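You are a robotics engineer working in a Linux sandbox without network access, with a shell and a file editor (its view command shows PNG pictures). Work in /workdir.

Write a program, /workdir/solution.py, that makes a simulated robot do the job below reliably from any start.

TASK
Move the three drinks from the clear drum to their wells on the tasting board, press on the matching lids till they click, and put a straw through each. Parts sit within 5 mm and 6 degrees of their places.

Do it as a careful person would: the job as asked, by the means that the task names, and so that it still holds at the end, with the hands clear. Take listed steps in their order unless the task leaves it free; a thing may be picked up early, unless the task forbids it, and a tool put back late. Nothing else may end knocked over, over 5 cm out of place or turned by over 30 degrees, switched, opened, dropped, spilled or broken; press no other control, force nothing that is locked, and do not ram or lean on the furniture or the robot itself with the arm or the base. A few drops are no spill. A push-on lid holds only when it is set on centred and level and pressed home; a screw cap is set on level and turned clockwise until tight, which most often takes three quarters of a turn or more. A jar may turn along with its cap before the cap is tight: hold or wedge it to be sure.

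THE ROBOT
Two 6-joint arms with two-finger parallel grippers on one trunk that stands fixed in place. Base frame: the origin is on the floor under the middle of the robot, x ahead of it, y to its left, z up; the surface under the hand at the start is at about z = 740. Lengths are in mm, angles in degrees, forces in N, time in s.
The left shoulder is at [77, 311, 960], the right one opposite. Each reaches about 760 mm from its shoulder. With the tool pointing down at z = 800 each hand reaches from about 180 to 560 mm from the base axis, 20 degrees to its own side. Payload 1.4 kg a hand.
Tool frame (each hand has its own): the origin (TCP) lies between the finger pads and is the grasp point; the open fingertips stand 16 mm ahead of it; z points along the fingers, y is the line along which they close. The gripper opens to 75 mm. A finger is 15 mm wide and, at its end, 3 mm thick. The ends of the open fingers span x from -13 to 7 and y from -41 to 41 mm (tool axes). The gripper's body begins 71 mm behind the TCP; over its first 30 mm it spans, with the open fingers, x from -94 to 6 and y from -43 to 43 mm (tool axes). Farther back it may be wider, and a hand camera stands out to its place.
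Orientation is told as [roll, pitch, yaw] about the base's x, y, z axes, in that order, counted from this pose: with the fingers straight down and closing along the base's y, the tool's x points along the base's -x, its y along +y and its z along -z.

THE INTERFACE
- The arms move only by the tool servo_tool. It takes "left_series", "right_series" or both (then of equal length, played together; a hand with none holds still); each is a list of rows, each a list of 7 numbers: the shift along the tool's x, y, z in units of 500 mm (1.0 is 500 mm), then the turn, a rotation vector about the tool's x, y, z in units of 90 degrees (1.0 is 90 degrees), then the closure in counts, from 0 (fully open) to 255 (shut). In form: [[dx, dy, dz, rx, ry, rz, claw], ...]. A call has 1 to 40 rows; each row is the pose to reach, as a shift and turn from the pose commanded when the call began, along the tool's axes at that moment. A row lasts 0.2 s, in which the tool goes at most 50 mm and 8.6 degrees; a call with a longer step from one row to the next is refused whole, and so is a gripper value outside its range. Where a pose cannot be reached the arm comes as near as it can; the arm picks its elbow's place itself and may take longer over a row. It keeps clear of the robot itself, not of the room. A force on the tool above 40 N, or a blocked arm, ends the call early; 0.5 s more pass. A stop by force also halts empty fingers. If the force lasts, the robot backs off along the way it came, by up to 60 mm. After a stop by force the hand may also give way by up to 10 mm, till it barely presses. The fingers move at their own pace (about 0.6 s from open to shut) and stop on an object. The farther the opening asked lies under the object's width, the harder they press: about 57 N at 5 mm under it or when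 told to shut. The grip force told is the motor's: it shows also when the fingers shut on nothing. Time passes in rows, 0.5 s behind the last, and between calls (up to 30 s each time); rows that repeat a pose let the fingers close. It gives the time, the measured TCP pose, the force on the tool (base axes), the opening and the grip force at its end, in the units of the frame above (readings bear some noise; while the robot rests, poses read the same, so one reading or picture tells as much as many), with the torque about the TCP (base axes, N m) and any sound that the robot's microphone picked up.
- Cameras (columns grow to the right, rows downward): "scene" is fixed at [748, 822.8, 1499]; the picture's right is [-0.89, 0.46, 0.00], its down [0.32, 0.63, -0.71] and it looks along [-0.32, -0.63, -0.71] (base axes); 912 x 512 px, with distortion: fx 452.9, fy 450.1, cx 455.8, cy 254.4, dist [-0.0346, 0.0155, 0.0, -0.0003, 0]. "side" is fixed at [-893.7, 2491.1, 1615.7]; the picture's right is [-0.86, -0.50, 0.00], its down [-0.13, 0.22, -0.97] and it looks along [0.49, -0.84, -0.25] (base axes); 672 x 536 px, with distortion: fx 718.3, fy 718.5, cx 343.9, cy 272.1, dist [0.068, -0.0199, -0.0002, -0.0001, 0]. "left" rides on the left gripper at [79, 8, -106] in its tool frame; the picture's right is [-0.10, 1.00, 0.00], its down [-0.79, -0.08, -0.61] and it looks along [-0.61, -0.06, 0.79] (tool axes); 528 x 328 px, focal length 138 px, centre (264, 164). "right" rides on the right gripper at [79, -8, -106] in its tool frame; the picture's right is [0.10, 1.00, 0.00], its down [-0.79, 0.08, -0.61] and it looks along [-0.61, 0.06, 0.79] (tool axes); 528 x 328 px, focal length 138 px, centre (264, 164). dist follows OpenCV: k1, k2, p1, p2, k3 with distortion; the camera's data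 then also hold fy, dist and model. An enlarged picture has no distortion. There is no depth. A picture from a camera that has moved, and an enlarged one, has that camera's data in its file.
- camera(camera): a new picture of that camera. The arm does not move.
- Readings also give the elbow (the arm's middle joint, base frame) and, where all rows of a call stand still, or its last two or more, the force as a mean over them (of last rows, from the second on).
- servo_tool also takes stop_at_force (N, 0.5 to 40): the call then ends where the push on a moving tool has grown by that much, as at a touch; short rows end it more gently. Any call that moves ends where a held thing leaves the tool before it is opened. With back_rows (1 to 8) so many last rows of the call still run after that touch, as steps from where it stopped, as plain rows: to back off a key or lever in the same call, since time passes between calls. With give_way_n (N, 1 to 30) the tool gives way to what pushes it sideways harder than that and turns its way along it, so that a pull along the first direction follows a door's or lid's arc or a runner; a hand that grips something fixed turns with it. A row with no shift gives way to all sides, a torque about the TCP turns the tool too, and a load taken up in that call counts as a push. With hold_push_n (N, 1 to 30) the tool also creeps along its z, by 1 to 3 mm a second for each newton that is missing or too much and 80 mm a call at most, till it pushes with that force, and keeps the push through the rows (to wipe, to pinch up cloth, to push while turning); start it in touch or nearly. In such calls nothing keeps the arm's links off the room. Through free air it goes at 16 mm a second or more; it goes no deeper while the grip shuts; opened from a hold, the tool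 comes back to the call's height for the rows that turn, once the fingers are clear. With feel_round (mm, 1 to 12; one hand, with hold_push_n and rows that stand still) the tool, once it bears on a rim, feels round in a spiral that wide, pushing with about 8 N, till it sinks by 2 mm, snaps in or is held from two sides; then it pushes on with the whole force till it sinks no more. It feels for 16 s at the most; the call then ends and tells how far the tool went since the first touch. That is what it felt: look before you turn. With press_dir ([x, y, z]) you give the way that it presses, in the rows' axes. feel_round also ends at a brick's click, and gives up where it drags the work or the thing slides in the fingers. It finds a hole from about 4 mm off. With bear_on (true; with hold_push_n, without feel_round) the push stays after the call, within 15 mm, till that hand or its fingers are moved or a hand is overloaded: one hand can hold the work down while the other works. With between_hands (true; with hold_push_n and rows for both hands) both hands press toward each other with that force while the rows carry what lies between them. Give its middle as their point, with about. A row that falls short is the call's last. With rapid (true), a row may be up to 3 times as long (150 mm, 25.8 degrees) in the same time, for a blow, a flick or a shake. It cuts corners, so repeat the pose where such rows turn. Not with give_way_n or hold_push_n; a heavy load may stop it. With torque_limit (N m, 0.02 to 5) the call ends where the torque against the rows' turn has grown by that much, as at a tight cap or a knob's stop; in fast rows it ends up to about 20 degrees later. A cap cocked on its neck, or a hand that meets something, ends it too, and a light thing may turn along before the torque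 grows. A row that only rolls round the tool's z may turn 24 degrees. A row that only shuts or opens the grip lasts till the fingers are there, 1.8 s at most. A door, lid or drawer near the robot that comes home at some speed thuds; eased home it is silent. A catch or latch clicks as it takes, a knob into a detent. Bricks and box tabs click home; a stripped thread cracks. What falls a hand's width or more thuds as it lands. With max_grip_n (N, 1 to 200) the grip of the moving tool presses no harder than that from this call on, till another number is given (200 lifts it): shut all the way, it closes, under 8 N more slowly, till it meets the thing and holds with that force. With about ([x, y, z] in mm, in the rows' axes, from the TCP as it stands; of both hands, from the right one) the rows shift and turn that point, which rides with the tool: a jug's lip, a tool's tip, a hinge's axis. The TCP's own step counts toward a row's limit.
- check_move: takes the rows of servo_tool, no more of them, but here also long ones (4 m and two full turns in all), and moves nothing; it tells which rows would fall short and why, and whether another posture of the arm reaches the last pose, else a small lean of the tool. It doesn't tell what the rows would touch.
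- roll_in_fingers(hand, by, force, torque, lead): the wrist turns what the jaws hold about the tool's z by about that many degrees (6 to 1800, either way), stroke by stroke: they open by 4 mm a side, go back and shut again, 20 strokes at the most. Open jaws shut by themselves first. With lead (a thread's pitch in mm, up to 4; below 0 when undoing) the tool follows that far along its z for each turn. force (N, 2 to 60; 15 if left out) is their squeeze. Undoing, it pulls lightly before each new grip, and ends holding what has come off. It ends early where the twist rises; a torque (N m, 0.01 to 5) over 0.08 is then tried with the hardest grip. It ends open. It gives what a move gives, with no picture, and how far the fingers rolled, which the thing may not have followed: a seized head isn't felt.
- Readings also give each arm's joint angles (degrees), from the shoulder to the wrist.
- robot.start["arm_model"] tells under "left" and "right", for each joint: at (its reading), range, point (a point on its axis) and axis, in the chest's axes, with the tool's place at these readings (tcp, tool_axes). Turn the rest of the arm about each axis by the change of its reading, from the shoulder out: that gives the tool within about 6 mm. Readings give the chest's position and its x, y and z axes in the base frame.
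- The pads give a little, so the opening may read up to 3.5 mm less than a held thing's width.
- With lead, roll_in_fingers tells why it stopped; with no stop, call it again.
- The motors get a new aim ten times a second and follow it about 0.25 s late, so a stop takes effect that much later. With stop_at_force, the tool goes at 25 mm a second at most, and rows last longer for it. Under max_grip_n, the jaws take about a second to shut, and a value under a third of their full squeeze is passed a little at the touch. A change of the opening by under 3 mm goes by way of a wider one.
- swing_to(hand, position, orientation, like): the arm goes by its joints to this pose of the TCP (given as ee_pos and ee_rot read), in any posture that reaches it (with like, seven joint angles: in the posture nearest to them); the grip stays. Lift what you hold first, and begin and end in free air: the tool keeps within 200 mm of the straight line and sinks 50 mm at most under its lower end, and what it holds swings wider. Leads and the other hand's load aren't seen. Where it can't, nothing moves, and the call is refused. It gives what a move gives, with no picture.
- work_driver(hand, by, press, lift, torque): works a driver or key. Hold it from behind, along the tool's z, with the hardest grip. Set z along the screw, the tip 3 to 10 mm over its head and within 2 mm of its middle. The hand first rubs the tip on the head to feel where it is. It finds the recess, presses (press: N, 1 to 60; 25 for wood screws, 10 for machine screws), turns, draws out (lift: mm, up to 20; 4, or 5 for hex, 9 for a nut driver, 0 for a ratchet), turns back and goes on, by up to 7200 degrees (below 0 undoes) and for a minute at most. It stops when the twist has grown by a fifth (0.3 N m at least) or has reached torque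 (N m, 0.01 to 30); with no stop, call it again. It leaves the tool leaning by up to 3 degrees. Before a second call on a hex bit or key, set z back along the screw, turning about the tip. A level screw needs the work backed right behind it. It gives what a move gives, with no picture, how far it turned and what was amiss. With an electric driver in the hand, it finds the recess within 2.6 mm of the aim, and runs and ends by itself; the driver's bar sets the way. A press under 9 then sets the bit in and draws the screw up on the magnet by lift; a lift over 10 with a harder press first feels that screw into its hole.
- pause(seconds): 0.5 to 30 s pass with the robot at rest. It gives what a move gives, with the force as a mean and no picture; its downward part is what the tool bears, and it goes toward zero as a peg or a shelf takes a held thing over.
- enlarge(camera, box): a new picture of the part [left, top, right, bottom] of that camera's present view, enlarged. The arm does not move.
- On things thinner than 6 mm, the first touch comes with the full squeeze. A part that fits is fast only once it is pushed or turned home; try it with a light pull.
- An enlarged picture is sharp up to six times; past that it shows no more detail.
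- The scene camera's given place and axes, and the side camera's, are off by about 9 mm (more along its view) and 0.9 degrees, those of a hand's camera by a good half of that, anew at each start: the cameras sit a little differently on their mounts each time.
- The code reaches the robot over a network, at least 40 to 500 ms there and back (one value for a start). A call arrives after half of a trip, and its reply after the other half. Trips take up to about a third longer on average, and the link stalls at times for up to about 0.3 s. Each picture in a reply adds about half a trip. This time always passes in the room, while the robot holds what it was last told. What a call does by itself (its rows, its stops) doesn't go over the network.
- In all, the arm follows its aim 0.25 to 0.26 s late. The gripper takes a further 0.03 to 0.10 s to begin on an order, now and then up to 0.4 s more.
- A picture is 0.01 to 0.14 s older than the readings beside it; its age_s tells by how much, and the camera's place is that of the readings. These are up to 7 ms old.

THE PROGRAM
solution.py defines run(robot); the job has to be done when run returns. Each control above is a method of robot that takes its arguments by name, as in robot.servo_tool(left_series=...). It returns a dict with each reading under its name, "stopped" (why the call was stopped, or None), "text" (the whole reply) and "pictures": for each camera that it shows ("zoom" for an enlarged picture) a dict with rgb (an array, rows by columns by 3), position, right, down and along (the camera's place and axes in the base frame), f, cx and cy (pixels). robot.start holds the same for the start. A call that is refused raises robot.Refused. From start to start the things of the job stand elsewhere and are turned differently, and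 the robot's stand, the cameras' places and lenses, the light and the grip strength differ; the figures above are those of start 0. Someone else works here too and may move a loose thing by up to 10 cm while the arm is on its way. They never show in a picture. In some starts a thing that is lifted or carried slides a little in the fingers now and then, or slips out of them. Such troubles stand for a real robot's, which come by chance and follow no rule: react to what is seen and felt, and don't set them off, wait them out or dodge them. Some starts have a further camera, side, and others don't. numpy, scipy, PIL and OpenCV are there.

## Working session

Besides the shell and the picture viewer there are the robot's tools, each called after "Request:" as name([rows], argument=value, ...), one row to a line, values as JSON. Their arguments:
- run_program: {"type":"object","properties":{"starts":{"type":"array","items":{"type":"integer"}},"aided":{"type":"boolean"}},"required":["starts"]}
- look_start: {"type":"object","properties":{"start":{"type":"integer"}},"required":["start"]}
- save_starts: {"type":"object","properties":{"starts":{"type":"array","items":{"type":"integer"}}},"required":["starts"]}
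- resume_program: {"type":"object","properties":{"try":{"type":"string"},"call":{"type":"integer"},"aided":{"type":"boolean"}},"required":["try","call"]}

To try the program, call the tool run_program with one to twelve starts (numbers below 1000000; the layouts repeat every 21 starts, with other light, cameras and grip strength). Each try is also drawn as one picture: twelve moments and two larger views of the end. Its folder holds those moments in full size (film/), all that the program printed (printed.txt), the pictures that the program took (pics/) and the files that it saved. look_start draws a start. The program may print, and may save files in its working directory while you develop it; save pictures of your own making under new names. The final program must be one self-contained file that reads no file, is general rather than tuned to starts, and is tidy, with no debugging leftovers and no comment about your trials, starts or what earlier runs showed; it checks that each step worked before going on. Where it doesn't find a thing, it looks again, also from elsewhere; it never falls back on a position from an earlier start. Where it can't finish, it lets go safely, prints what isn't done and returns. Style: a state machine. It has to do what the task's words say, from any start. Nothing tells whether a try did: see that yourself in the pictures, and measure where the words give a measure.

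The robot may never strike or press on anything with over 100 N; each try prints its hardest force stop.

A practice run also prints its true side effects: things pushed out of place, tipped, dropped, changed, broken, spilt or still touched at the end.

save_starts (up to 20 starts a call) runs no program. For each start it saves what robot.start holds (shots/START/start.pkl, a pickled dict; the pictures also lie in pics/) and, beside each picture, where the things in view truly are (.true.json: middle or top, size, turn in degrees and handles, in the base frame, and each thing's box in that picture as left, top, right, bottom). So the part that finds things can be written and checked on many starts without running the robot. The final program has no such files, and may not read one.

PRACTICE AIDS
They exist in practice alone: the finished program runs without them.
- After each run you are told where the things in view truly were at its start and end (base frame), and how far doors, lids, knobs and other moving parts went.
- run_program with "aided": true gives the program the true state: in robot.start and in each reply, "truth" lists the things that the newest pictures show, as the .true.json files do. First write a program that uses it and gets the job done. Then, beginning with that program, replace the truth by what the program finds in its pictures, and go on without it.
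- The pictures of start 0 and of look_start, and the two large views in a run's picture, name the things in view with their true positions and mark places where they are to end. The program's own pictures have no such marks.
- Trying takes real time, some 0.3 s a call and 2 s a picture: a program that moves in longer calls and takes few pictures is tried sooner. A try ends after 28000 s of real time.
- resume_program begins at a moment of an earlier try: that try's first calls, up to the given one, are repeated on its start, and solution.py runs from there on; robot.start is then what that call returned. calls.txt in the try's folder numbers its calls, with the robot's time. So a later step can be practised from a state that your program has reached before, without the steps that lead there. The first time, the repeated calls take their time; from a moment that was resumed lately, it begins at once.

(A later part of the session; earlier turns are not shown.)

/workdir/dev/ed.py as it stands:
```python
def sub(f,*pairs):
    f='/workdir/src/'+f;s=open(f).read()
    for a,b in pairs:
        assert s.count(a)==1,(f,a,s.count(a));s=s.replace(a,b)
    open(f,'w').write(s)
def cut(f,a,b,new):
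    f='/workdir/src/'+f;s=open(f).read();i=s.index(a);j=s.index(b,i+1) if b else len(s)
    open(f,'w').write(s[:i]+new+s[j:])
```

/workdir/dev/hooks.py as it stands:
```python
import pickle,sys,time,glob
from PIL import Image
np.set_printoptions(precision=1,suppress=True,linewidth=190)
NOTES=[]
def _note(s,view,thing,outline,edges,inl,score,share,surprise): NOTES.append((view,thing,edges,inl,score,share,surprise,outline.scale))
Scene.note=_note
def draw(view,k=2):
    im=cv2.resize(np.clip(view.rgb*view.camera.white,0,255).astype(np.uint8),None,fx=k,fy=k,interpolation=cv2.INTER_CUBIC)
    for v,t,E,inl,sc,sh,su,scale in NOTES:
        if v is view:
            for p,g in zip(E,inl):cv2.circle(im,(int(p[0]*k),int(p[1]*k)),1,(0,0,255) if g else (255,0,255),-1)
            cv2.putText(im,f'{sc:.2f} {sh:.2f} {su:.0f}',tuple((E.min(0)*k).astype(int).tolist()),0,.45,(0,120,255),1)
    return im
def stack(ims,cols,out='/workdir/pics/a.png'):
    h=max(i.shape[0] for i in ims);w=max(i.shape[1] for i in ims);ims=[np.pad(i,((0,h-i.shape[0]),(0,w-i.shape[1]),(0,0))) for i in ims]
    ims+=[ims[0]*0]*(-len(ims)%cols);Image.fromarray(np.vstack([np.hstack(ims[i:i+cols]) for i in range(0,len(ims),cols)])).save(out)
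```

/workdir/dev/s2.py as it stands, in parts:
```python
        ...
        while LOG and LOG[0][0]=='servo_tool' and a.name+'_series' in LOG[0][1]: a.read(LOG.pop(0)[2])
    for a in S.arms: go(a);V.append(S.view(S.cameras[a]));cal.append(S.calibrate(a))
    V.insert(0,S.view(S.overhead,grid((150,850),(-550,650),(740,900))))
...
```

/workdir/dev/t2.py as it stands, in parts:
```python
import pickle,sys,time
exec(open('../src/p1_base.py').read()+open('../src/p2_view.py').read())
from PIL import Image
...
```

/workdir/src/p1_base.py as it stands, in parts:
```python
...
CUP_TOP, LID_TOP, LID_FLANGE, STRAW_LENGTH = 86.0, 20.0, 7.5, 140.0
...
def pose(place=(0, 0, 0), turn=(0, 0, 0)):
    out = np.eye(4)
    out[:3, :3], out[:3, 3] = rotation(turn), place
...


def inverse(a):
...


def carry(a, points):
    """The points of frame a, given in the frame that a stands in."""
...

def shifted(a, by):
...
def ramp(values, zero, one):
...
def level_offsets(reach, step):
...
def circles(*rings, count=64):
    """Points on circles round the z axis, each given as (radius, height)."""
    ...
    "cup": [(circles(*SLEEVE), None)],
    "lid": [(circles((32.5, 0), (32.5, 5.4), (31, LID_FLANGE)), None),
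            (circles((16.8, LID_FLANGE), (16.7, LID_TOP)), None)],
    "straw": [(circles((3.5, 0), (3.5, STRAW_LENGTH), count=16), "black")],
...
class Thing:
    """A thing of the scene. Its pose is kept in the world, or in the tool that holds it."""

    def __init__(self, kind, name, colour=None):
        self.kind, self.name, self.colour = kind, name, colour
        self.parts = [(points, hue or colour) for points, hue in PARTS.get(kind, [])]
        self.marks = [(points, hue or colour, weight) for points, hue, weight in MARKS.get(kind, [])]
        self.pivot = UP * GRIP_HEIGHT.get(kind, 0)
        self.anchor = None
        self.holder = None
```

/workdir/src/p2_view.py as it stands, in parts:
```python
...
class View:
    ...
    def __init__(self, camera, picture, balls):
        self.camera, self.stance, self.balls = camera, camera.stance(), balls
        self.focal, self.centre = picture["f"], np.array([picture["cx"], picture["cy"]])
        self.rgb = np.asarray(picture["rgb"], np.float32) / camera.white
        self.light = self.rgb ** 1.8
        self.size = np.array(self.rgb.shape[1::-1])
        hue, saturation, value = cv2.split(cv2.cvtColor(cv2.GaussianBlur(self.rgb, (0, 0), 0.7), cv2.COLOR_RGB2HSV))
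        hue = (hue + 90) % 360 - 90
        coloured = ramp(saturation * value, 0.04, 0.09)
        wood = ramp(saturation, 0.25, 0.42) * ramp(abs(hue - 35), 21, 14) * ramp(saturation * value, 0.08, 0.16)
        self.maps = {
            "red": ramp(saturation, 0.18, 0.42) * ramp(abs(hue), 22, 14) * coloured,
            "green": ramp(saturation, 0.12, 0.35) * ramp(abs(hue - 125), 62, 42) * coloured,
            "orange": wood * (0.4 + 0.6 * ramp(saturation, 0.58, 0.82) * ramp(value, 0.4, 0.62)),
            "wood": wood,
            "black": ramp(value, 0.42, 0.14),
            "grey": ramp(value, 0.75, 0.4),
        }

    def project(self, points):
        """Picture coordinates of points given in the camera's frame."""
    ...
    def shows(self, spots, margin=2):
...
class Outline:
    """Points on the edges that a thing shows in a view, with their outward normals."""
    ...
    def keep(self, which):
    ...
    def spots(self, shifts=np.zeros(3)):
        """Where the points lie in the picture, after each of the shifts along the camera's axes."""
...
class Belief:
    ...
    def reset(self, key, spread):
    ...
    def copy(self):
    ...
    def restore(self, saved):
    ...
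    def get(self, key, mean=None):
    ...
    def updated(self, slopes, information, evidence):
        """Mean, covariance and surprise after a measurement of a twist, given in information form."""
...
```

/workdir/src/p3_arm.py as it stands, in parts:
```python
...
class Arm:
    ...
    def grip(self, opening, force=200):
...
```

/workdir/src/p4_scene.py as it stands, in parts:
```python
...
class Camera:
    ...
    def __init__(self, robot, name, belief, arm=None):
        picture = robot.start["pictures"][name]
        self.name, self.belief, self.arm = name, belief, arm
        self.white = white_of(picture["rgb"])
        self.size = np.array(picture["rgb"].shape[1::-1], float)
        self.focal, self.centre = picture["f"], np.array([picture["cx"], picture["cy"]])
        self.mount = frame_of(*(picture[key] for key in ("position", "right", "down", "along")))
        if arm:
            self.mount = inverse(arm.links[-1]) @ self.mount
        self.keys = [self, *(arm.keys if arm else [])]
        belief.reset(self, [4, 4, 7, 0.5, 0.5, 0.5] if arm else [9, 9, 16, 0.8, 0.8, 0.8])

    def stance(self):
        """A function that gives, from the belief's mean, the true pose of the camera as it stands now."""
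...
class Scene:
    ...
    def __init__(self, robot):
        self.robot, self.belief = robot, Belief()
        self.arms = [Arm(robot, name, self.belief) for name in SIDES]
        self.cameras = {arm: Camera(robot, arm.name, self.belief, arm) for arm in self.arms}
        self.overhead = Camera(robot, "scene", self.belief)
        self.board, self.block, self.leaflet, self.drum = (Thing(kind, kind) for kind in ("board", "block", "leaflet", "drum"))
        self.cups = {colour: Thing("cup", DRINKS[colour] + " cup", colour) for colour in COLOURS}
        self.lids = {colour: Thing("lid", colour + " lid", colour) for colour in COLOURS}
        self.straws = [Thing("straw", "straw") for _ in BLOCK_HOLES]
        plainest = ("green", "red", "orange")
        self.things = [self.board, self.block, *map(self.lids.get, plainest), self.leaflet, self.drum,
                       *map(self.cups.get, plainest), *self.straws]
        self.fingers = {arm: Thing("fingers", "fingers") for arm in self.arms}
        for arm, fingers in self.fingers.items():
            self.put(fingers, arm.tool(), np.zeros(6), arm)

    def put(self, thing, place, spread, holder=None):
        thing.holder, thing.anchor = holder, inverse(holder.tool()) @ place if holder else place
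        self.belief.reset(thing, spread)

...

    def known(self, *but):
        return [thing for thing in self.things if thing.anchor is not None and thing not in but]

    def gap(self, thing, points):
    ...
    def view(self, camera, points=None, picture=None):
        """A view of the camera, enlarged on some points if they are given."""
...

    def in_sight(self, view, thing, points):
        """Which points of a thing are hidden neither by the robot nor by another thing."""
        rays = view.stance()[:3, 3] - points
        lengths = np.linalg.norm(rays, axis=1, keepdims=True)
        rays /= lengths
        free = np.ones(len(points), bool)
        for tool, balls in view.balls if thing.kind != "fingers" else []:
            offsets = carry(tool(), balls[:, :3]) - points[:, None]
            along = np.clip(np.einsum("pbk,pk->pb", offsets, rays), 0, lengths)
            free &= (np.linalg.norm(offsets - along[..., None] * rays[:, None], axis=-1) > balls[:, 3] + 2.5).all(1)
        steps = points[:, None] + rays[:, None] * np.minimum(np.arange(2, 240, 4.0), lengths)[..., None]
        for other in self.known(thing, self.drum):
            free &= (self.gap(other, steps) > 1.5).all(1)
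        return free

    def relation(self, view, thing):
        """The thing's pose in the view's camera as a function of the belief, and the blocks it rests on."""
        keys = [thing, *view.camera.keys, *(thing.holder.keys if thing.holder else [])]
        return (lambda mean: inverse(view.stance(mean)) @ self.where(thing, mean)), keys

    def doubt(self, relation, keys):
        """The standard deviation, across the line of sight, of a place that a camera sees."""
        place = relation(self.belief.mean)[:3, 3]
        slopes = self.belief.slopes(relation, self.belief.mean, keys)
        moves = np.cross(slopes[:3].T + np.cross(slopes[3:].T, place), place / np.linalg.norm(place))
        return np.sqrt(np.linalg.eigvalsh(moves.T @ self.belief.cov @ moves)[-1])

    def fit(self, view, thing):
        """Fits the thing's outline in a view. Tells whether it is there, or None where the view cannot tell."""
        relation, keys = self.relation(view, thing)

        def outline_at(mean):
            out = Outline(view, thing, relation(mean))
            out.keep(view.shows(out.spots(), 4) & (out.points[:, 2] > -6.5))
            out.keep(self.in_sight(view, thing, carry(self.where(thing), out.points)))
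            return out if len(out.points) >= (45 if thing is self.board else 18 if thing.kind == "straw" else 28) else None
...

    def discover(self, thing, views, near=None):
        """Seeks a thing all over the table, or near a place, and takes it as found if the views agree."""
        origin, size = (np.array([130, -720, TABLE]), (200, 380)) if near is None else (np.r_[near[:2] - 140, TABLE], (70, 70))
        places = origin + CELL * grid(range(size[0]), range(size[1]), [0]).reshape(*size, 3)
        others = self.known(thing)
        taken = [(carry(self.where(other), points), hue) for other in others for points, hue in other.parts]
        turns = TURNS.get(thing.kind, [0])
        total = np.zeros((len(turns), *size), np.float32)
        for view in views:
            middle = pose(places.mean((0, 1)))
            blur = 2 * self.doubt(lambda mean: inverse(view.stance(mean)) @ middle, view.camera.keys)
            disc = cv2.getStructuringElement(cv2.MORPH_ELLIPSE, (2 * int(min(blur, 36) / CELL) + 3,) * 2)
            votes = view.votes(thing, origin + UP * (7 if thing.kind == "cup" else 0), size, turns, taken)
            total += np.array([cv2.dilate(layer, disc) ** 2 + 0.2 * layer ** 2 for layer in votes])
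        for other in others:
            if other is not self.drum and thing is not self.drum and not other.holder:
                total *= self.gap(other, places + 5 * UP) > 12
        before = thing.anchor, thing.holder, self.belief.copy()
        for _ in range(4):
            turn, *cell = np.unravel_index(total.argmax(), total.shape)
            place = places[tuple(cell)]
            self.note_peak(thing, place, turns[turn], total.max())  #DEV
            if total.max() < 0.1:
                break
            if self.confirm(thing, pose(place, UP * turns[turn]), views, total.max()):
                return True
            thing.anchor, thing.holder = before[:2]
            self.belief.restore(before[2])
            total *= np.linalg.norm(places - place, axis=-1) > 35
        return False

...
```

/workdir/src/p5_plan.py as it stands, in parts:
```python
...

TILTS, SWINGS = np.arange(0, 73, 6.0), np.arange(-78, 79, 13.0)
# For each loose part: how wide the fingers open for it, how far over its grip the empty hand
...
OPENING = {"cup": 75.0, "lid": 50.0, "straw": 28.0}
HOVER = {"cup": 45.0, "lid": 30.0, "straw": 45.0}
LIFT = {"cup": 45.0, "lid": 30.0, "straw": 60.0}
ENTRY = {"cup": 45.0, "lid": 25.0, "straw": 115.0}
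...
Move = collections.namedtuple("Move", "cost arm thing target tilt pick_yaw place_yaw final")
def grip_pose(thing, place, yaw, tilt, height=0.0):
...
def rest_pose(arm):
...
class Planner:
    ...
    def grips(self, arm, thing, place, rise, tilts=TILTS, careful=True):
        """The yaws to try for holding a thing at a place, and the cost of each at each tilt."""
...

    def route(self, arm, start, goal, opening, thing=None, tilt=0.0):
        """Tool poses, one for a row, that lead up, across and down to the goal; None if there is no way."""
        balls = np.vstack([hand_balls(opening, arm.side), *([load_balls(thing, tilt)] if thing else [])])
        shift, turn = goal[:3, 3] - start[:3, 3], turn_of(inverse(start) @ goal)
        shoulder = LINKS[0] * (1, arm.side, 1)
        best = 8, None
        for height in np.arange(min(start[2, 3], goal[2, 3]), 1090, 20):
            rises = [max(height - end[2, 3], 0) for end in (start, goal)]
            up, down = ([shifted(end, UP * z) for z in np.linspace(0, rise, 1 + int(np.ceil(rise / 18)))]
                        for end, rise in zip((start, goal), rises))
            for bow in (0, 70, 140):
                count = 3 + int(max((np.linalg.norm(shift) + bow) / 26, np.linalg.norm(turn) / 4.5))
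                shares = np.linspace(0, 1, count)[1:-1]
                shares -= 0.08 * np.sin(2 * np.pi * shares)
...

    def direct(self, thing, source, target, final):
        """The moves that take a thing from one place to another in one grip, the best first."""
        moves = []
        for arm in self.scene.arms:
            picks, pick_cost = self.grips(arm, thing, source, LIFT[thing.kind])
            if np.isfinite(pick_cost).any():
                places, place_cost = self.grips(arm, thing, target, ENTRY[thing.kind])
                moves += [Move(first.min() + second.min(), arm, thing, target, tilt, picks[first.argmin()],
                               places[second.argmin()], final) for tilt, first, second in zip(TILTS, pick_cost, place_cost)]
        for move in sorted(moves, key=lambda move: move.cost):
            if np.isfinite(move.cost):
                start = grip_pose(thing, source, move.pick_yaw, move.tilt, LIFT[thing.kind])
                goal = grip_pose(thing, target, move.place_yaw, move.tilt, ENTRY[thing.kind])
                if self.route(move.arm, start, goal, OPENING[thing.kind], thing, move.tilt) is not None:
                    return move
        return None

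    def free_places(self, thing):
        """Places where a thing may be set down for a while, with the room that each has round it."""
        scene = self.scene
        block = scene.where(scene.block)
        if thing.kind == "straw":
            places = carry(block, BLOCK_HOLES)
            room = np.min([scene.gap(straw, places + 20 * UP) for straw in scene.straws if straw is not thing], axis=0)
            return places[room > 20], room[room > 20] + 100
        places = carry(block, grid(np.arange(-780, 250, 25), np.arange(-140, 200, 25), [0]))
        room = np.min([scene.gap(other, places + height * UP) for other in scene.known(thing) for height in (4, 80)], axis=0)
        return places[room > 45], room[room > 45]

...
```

View /workdir/pics/a.png

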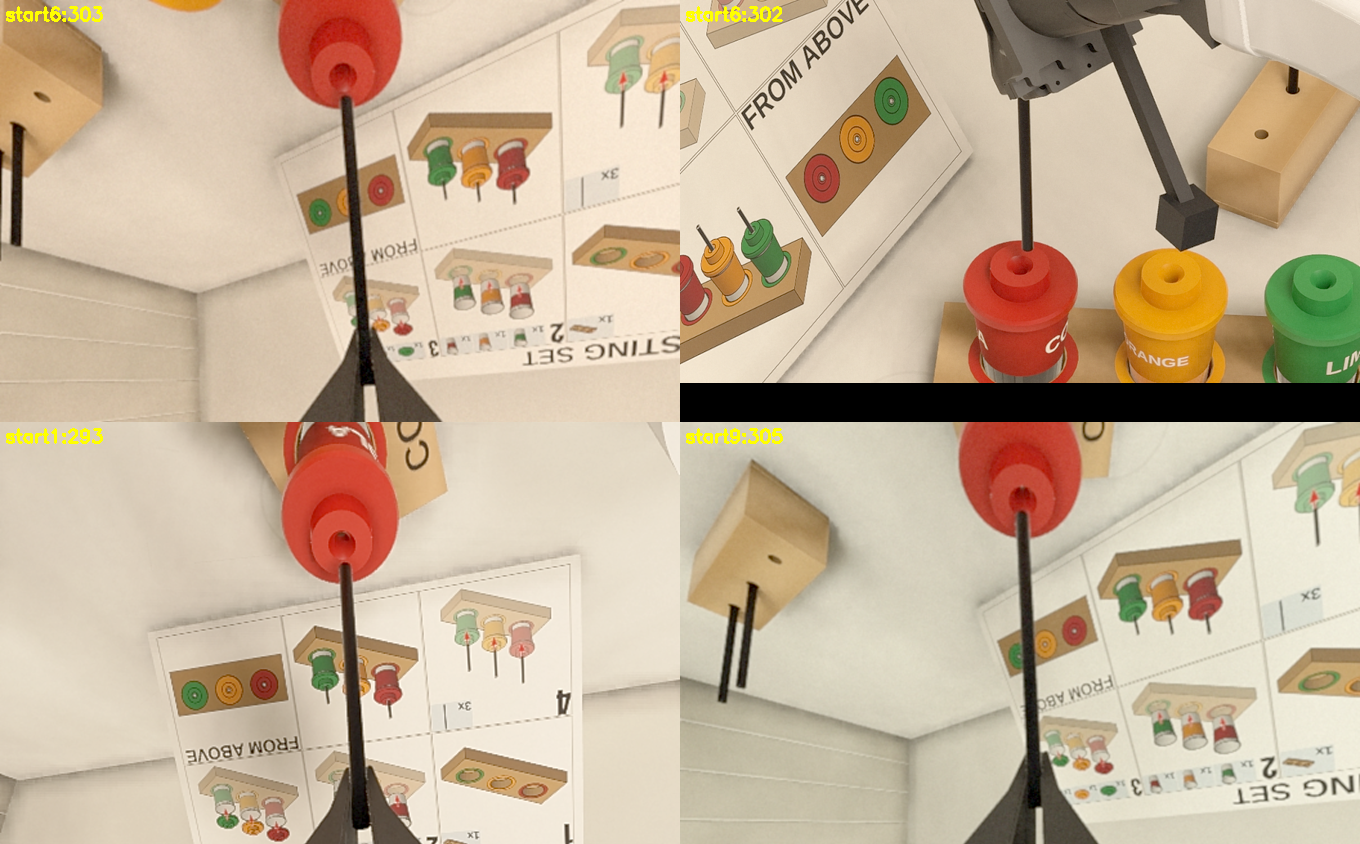

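```bash
cd /workdir/dev && cp -r ../src ../dev/src_v1 && python3 - <<'E'
from ed import *
sub('p1_base.py',
 ('''[(circles((32.5, 0), (32.5, 5.4), (31, LID_FLANGE)), None),
            (circles((16.8, LID_FLANGE), (16.7, LID_TOP)), None)]''','''[(circles((32.5, 0), (32.5, 5.3), (31.3, LID_FLANGE)), None),
            (circles((16.6, LID_FLANGE), (16.6, LID_TOP)), None)]'''),
 ('''    """A thing of the scene. Its pose is kept in the world, or in the tool that holds it."""''',
  '''    """A thing of the scene. Its pose is kept in the tool that holds it, in the thing it sits in, or in the world."""'''),
 ('''        self.anchor = None
        self.holder = None''','''        self.anchor = self.holder = self.base = None

    def stack(self):
        """The thing and all that it rests on."""
        return [self, *(self.base.stack() if self.base else [])]'''))
sub('p2_view.py',('"black": ramp(value, 0.42, 0.14),','"black": ramp(np.sqrt(value), 0.67, 0.28),'))
sub('p4_scene.py',('[4, 4, 7, 0.5, 0.5, 0.5]','[5, 5, 10, 0.5, 0.5, 0.5]'),
 ('self.put(fingers, arm.tool(), np.zeros(6), arm)','self.put(fingers, arm.tool(), np.zeros(6), holder=arm)'))
cut('p4_scene.py','    def put(','    def known(','''    def put(self, thing, place, spread, holder=None, base=None):
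        thing.holder, thing.base = holder, base
        thing.anchor = inverse(self.ground(thing)) @ place
        self.belief.reset(thing, spread)

    def ground(self, thing, mean=None):
        """The frame in which the thing's pose is kept."""
        if thing.holder:
            return thing.holder.stance()(mean)
        return self.where(thing.base, mean) if thing.base else np.eye(4)

    def where(self, thing, mean=None):
        change = shifted(self.belief.pose(thing, mean), thing.pivot)
        return self.ground(thing, mean) @ thing.anchor @ shifted(change, -change[:3, :3] @ thing.pivot)

''')
cut('p4_scene.py','    def in_sight(','    def doubt(','''    def in_sight(self, view, thing, points):
        """Which points of a thing are hidden neither by the robot nor by another thing."""
        rays = view.stance()[:3, 3] - points
        lengths = np.linalg.norm(rays, axis=1, keepdims=True)
        rays /= lengths
        free = np.ones(len(points), bool)
        margin = 1.0 if thing.holder and view.camera.arm else 2.5
        for tool, balls in view.balls if thing.kind != "fingers" else []:
            offsets = carry(tool(), balls[:, :3]) - points[:, None]
            along = np.clip(np.einsum("pbk,pk->pb", offsets, rays), 0, lengths)
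            free &= (np.linalg.norm(offsets - along[..., None] * rays[:, None], axis=-1) > balls[:, 3] + margin).all(1)
        along = np.minimum(np.arange(2, 240, 4.0), lengths)
        steps = points[:, None] + rays[:, None] * along[..., None]
        for other in self.known(thing, self.drum):
            free &= (self.gap(other, steps) > np.minimum(along / 4 - 2, 1.5)).all(1)
        return free

    def relation(self, view, thing):
        """The thing's pose in the view's camera as a function of the belief, and the blocks it rests on."""
        keys = [*thing.stack(), *view.camera.keys, *(thing.holder.keys if thing.holder else [])]
        return (lambda mean: inverse(view.stance(mean)) @ self.where(thing, mean)), keys

''')
cut('p4_scene.py','    def fit(','    def discover(','''    def outline(self, view, thing, mean):
        """The part of a thing's outline that a view shows, or None where that is too little to go by."""
        place = self.where(thing, mean)
        out = Outline(view, thing, inverse(view.stance(mean)) @ place)
        out.keep(view.shows(out.spots(), 4) & (out.points[:, 2] > -6.5))
        out.keep(self.in_sight(view, thing, carry(view.stance() @ out.seen_as, out.points)))
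        count, scale = {"board": (45, 0.25), "straw": (18, 0.55)}.get(thing.kind, (28, 0.25))
        return out if len(out.points) >= count and out.scale >= scale else None

    def match(self, view, thing):
        """A rough match: its score, the mean of the belief for it, the outline there and the shift that it needs."""
        key, entry, ticks = thing, 0, [0]
        reach, step = np.clip(3 * self.doubt(*self.relation(view, thing)) + 2, 4, 50), 2.3
        if thing.kind == "fingers":
            key, entry, step = view.camera, 2, 1.2
            ticks = np.arange(-36, 37, 3)
        elif thing.holder and view.camera.arm:
            entry, reach, ticks = 4, 9, np.arange(-16, 17, 4)
        slot = self.belief.slots[key][entry]
        spread = 3.6 * np.sqrt(self.belief.cov[slot, slot]) + 1
        matches = []
        for tick in ticks:
            mean = self.belief.mean + tick * (np.arange(len(self.belief.mean)) == slot)
            outline = abs(tick) <= spread and self.outline(view, thing, mean)
            if outline:
                sight = carry(outline.seen_as, outline.points).mean(0)
                shifts = level_offsets(reach, step) @ np.linalg.svd(sight[None])[2][::-1]
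                scores = outline.scores(shifts, step) * (1 - 0.3 * ((shifts ** 2).sum(1) / reach ** 2 + (tick / spread) ** 2))
                matches.append((scores.max(), mean, outline, shifts[scores.argmax()]))
        return max(matches, key=lambda match: match[0], default=None)

    def fit(self, view, thing):
        """Fits the thing's outline in a view. Tells whether it is there, or None where the view cannot tell."""
        match = self.match(view, thing)
        if match is None:
            return None
        score, mean, outline, shift = match
        if score < 0.12:
            return False
        relation, keys = self.relation(view, thing)
        noise = np.hypot(0.3, 0.12 * outline.scale)
        for span in (4, 2, 1.5):
            edges, found = outline.edges(shift, max(2, span * outline.scale))
            slopes = self.belief.slopes(relation, mean, keys)
            for softness in (20 if span == 4 else 4, 3, 1.5):
                seen = carry(relation(mean), outline.points)
                misses = ((edges - view.project(seen)) * outline.normals).sum(1)
                pulls = np.c_[outline.normals, -(outline.normals * seen[:, :2]).sum(1) / seen[:, 2]] * view.focal / seen[:, 2:]
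                rows = np.c_[pulls, np.cross(seen, pulls)]
                weights = found / (1 + (misses / noise / softness) ** 2) / noise ** 2 / 6
                # Blur moves all edges outward or inward alike, so that much of the misses tells little.
                weighted = (rows - weights @ rows / (weights.sum() + noise ** -2)).T * weights
                information = weighted @ rows
                evidence = weighted @ misses + information @ slopes @ (mean - self.belief.mean)
                mean, cov, surprise = self.belief.updated(slopes, information, evidence)
            outline, shift = self.outline(view, thing, mean) or outline, np.zeros(3)
        share = np.mean(found & (abs(misses) < 3 * noise))
        self.note(view, thing, outline, edges, found & (abs(misses) < 3 * noise), score, share, surprise)  #DEV
        if share < (0.72 if thing.kind == "fingers" else 0.55) or surprise > 45:
            return False
        self.belief.mean, self.belief.cov = mean, cov
        return True

''')
sub('p4_scene.py',
 ('''        others = self.known(thing)
''','''        others = [other for other in self.known() if thing not in other.stack()]
'''),
 ('before = thing.anchor, thing.holder, self.belief.copy()','before = thing.anchor, thing.holder, thing.base, self.belief.copy()'),
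 ('''            thing.anchor, thing.holder = before[:2]
            self.belief.restore(before[2])''','''            thing.anchor, thing.holder, thing.base = before[:3]
            self.belief.restore(before[3])'''))
E
sed -i 's/V.append(S.view(S.cameras\[a\]));cal.append(S.calibrate(a))/V.append(S.view(S.cameras[a]));cal.append(S.calibrate(a));cal.append(np.round(NOTES[-1][4:7],2).tolist())/' s2.py; OMP_NUM_THREADS=1 python3 s2.py 0 1 11 15 17 3 4 9 2>&1 | cut -c1-700
```

```text
0 [True, [0.98, 0.99, 0.7], True, [0.81, 0.99, 4.95], True, [0.97, 0.97, 0.1], True, [0.97, 0.97, 0.01]] [array([ 0.84,  1.96, -1.26]), array([ 7.33, -7.87,  3.54])]
    board 4.0 ++-+-++ [-1.96 -5.25  0.09] | block 6.6 +++++++ [ 474.07 -135.68  740.08] | green lid 7.0 +++++++ [-5.29 -4.18 -0.02] | red lid 3.8 .++++++ [-5.87 -3.14  0.01] | orange lid 6.0 +++++++ [-4.47 -4.38 -0.15] | leaflet 4.5 [674.  96. 740.] | drum 5.5 [446. 436. 740.] | lime cup 3.4 ++-++++ [-0.23 -2.32  0.07] | cola cup 2.7 +++++.+ [-2.15 -1.84 -0.04] | orange cup 1.3 ++++.+. [ 2.23 -2.81 -0.03]
Traceback (most recent call last):
  File "/workdir/dev/s2.py", line 8, in <module>
    st,LOG=pickle.load(open(f'/workdir/runs/012_start{s}/log.pkl','rb'))
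                       ~~~~^^^^^^^^^^^^^^^^^^^^^^^^^^^^^^^^^^^^^^^^^^^^
FileNotFoundError: [Errno 2] No such file or directory: '/workdir/runs/012_start1/log.pkl'
```

```bash
cd /workdir/dev && python3 - <<'E'
from ed import *
cut('p4_scene.py','    def where(','    def known(','''    def where(self, thing, mean=None):
        change = pose(thing.pivot) @ self.belief.pose(thing, mean) @ pose(-thing.pivot)
        return self.ground(thing, mean) @ thing.anchor @ change

''')
E
ls ../runs/012_*/log.pkl; OMP_NUM_THREADS=1 python3 s2.py 11 15 17 3 4 9 2>&1 | cut -c1-700
```

```text
../runs/012_start0/log.pkl
../runs/012_start11/log.pkl
../runs/012_start15/log.pkl
../runs/012_start17/log.pkl
../runs/012_start3/log.pkl
../runs/012_start4/log.pkl
../runs/012_start9/log.pkl
11 [True, [0.92, 0.94, 0.67], True, [0.97, 0.99, 3.1], True, [0.95, 0.97, 0.21], True, [0.92, 0.96, 0.47]] [array([ 1.11, -1.08,  6.61]), array([-0.79,  0.72,  8.31])]
    board 4.9 +++++++ [-8.38  3.57  0.12] | block 7.5 +++++++ [ 469.37 -127.02  739.99] | green lid 6.3 +++..++ [-9.8   2.99 -0.06] | red lid 6.4 +++++++ [-10.83   3.77   0.01] | orange lid 3.8 +++.+++ [-10.83   2.79  -0.06] | leaflet 4.0 [634. 212. 740.] | drum 4.5 [442. 444. 740.] | lime cup 2.9 +++++++ [-7.42  4.54  0.02] | cola cup 3.7 ++-+-+- [-5.77  5.15 -0.04] | orange cup 1.7 +.+++++ [-3.75  4.92  0.03]
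15 [True, [0.96, 0.97, 1.1], True, [0.88, 0.99, 1.69], True, [0.93, 0.94, 0.14], True, [0.96, 0.98, 0.11]] [array([-1.5 , -4.58,  1.  ]), array([0.26, 3.23, 9.74])]
    board 8.5 +++++++ [-11.13  -2.45   0.11] | block 6.5 +++++++ [ 369.06 -182.71  739.95] | green lid 5.4 ++++++. [-11.32  -1.98  -0.03] | red lid 5.6 .++++.. [-10.66  -2.54   0.02] | orange lid 4.7 .++++++ [-11.14  -3.2   -0.06] | leaflet 6.4 [-93.  17.   0.] | drum 3.5 [334. 388. 740.] | lime cup 2.2 ++.+..+ [-8.56 -0.95 -0.01] | cola cup 2.3 ++++..+ [-9.79 -2.71  0.04] | orange cup 3.2 +++++++ [-7.58 -1.69 -0.03]
17 [True, [0.52, 0.82, 2.19], True, [0.82, 0.89, 0.97], True, [0.99, 0.99, 0.11], True, [0.74, 0.8, 0.38]] [array([  1.39,  -1.92, -13.08]), array([ 1.28, -0.73, -6.61])]
    board 2.7 ++-.--+ [-5.31 -1.62  0.12] | block 4.6 ++++++. [ 347.12 -396.01  740.11] | green lid 3.3 +.+.++. [-7.   -0.44 -0.08] | red lid 4.4 ++++++. [-6.91 -1.12  0.01] | orange lid 5.3 +++++++ [-4.64 -0.86 -0.11] | leaflet 7.5 [-65.  60.   0.] | drum 1.7 [726.  32. 740.] | lime cup 2.4 +...... [-3.98 -2.92 -0.02] | cola cup 3.4 ++-+.++ [-4.13 -1.06 -0.01] | orange cup 2.0 ++..... [-4.21 -2.77 -0.02]
3 [True, [0.72, 0.91, 3.44], True, [0.84, 0.92, 1.57], True, [0.99, 0.98, 0.38], True, [0.81, 0.97, 0.14]] [array([-6.49, -2.3 , -3.3 ]), array([ 5.13,  2.01, -3.76])]
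    board 3.0 ++-..-+ [-11.84   3.99   0.11] | block 5.2 +++++++ [ 342.08 -393.71  740.02] | green lid 4.2 +++.+.. [-12.34   1.25  -0.03] | red lid 5.5 +++.++. [-12.18   1.56  -0.08] | orange lid 5.7 +++++++ [-12.03   2.56  -0.12] | leaflet 5.6 [ 750. -272.  740.] | drum 3.9 [722.  36. 740.] | lime cup 2.3 +++++++ [-11.41   3.64   0.11] | cola cup 2.2 +...... [-10.24   5.03  -0.03] | orange cup 2.6 +++++++ [-11.95   5.12   0.02]
4 [True, [0.86, 0.92, 2.78], True, [0.93, 0.99, 2.61], True, [0.94, 0.94, 0.6], True, [0.94, 0.95, 0.2]] [array([-1.6 , -2.83, -7.21]), array([6.55, 0.21, 5.18])]
    board 4.8 -+++-++ [-9.06  3.22  0.16] | block 5.7 +++.+++ [ 521.41 -126.91  739.96] | green lid 7.2 +++++++ [-9.    2.51 -0.01] | red lid 7.3 +++++++ [-8.6   2.85 -0.01] | orange lid 5.7 +++++++ [-9.14  2.67 -0.02] | leaflet 5.2 [718. 216. 740.] | drum 4.1 [486. 444. 740.] | lime cup 1.9 +.+..+. [-9.29  4.99 -0.01] | cola cup 2.8 +++++++ [-10.55   5.09  -0.05] | orange cup 3.3 +--+.++ [-7.4   4.44 -0.02]
9 [True, [0.9, 0.99, 2.96], True, [0.98, 0.99, 0.77], True, [0.98, 1.0, 0.23], True, [1.0, 0.98, 0.04]] [array([ 7.23, -1.47,  1.77]), array([-0.33, -2.14, -7.1 ])]
    board 3.7 +++++++ [-4.99  2.21  0.12] | block 6.2 +++++++ [ 472.81 -178.17  740.  ] | green lid 5.5 +++++++ [-6.01  2.57 -0.11] | red lid 5.8 +++++++ [-8.38  2.43  0.04] | orange lid 3.1 +++..++ [-6.93  1.52 -0.04] | leaflet 4.5 [646. 128. 740.] | drum 3.1 [446. 392. 740.] | lime cup 2.0 ++++..+ [-3.39  4.32 -0.02] | cola cup 4.4 -.-++++ [-1.65  4.99 -0.02] | orange cup 1.9 ++++.-+ [-3.06  2.59  0.04]
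```

```bash
cd /workdir/dev && python3 - <<'E'
from ed import *
sub('p5_plan.py',('TILTS, SWINGS = np.arange(0, 73, 6.0), np.arange(-78, 79, 13.0)','TILTS, SWINGS = np.arange(-12, 73, 6.0), np.arange(-104, 105, 13.0)'),
 ('def route(self, arm, start, goal, opening, thing=None, tilt=0.0):','def route(self, arm, start, goal, opening, thing=None, tilt=0.0, need=10):'),
 ('best = 8, None','best = need, None'))
cut('p5_plan.py','    def direct(','    def free_places(','''    def passable(self, move, source):
        """Whether there are ways from the arm's rest to the thing, on to its target, and back."""
        arm, thing, kind = move.arm, move.thing, move.thing.kind
        over, lifted = (grip_pose(thing, source, move.pick_yaw, move.tilt, height[kind]) for height in (HOVER, LIFT))
        entry, left = (grip_pose(thing, move.target, move.place_yaw, move.tilt, height[kind]) for height in (ENTRY, HOVER))
        return all(self.route(arm, start, goal, OPENING[kind], load, move.tilt) is not None
                   for start, goal, load in ((lifted, entry, thing), (rest_pose(arm), over, None), (left, rest_pose(arm), None)))

    def direct(self, thing, source, target, final):
        """The best move that takes a thing from one place to another in one grip."""
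        moves = []
        for arm in self.scene.arms:
            picks, pick_cost = self.grips(arm, thing, source, LIFT[thing.kind])
            if np.isfinite(pick_cost).any():
                places, place_cost = self.grips(arm, thing, target, ENTRY[thing.kind])
                moves += [Move(first.min() + second.min(), arm, thing, target, tilt, picks[first.argmin()],
                               places[second.argmin()], final) for tilt, first, second in zip(TILTS, pick_cost, place_cost)]
        moves = sorted((move for move in moves if np.isfinite(move.cost)), key=lambda move: move.cost)
        return next((move for move in moves if self.passable(move, source)), None)

''')
E
export OMP_NUM_THREADS=1; (python3 pl1.py 0 2 4 6 8 10 12 14 16 18 20 > /tmp/a.txt 2>&1 & python3 pl1.py 1 3 5 7 9 11 13 15 17 19 > /tmp/b.txt 2>&1; wait); cat /tmp/a.txt /tmp/b.txt | sort -n
```

```text
0 cr L24 0.0 | co L24 4.6 | cg L24 0.0 | lo L24 1.3 | lg L24 1.2 | lr* R42 8.4 | lr L24 1.2 | sr L36 0.6 | so L42 0.9 | sg L48 1.2 15
1 cr L36 0.8 | co L24 0.0 | cg L24 0.0 | lo L24 1.2 | lr* R48 7.8 | lr L24 1.2 | lg L24 1.2 | sr L30 0.3 | so L36 0.6 | sg L42 0.9 10
2 cr L24 0.0 | cg L24 0.0 | co L24 0.1 | lr L24 1.2 | lg* R24 6.6 | lg L24 1.2 | lo L24 1.2 | sr L42 0.9 | sg L48 1.2 | so R54 1.5 6
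3 cg R30 0.3 | co R30 0.4 | cr* L72 7.2 | cr R18 0.5 | lg R30 2.1 | lo R42 2.6 | lr R42 3.5 | sg R42 0.9 | so R30 0.3 | sr R24 0.0 4
4 cr L24 0.1 | co L24 0.6 | cg L30 0.7 | lo R36 2.1 | lg L24 1.2 | lr* R30 7.0 | lr L24 1.2 | sr L42 0.9 | so L48 1.2 | sg R36 0.6 16
5 cr L24 0.3 | co L24 0.0 | cg L24 0.6 | lr R42 2.1 | lo L24 1.2 | lg R30 1.6 | sr L36 0.6 | so L42 0.9 | sg L48 1.2 2
6 cr L30 0.3 | co L24 0.1 | cg L24 0.2 | lo L24 1.2 | lg R24 1.2 | lr* R24 7.4 | lr L30 1.5 | sr L48 1.2 | so R42 0.9 | sg R24 0.0 16
7 cg L24 0.1 | cr L24 0.0 | co L12 1.8 | lg R24 1.7 | lr R24 1.3 | lo L24 1.2 | sg R24 0.0 | sr L36 0.6 | so R30 0.3 3
8 cg L24 0.0 | co L24 0.5 | cr L24 0.0 | lg L24 1.2 | lo L24 1.2 | lr R36 1.9 | sg L30 0.3 | so L36 0.6 | sr L42 0.9 2
9 cr L24 0.2 | co L18 1.9 | cg L24 0.1 | lr R36 1.8 | lo R30 1.6 | lg L30 1.5 | sr L42 0.9 | so R42 0.9 | sg L48 1.2 2
10 cr L12 1.7 | co L18 0.9 | cg L24 0.3 | lr R24 1.2 | lo R24 1.2 | lg R0 2.9 | sr R30 0.3 | so R24 0.0 | sg R24 0.0 3
11 cr L24 0.5 | co L18 4.2 | cg L24 0.0 | lr R30 1.5 | lo R24 1.2 | lg R24 1.4 | sr L36 0.6 | so R30 0.3 | sg R24 0.0 2
12 cr L24 0.1 | co L36 0.8 | cg L24 0.8 | lr L24 1.2 | lo L24 1.2 | lg L30 1.6 | sr L36 0.6 | so L42 0.9 | sg R36 0.7 2
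13 cg L36 1.0 | co L24 0.1 | cr L24 1.4 | lg L36 1.8 | lo* R24 6.6 | lo L24 1.2 | lr L30 1.5 | sg L48 1.2 | so L60 1.8 | sr R60 1.8 5
14 cg L24 0.7 | co L42 1.6 | cr L24 0.2 | lg L24 1.2 | lo L24 1.2 | lr R42 4.4 | sg L36 0.6 | so L42 0.9 | sr L48 1.2 2
15 cg L24 0.0 | co L30 1.1 | cr L24 0.4 | lg R30 1.5 | lo R24 1.7 | lr L24 1.2 | sg L30 0.3 | so R24 0.0 | sr R24 0.0 3
16 cr L36 3.3 | co L36 4.2 | cg L24 1.7 | lr R24 1.6 | lo R24 1.2 | lg L24 1.2 | sr R36 0.6 | so R24 0.0 | sg R24 0.0 4
17 cr R30 0.3 | cg R72 3.2 | NO cup ['orange'] | lr R30 1.9 | lo R24 1.2 | lg R12 2.3 | sr R42 0.9 | so R30 0.3 | sg R24 0.0 2
18 cr L24 0.0 | co L24 0.6 | cg L24 1.0 | lr R48 5.2 | lo L24 1.2 | lg L24 1.2 | sr L42 0.9 | so L48 1.2 | sg R30 0.3 3
19 cg L24 0.0 | co L24 0.2 | cr L24 0.1 | lg R48 2.5 | lo L24 1.2 | lr L24 1.2 | sg L42 0.9 | so L48 1.2 | sr R36 0.6 2
20 cr L24 0.0 | co L36 5.7 | cg L24 0.0 | lr L42 2.1 | lg L24 1.2 | lo* R18 10.5 | lo L24 1.2 | sr L36 0.6 | so L42 0.9 | sg R36 0.8 18
```

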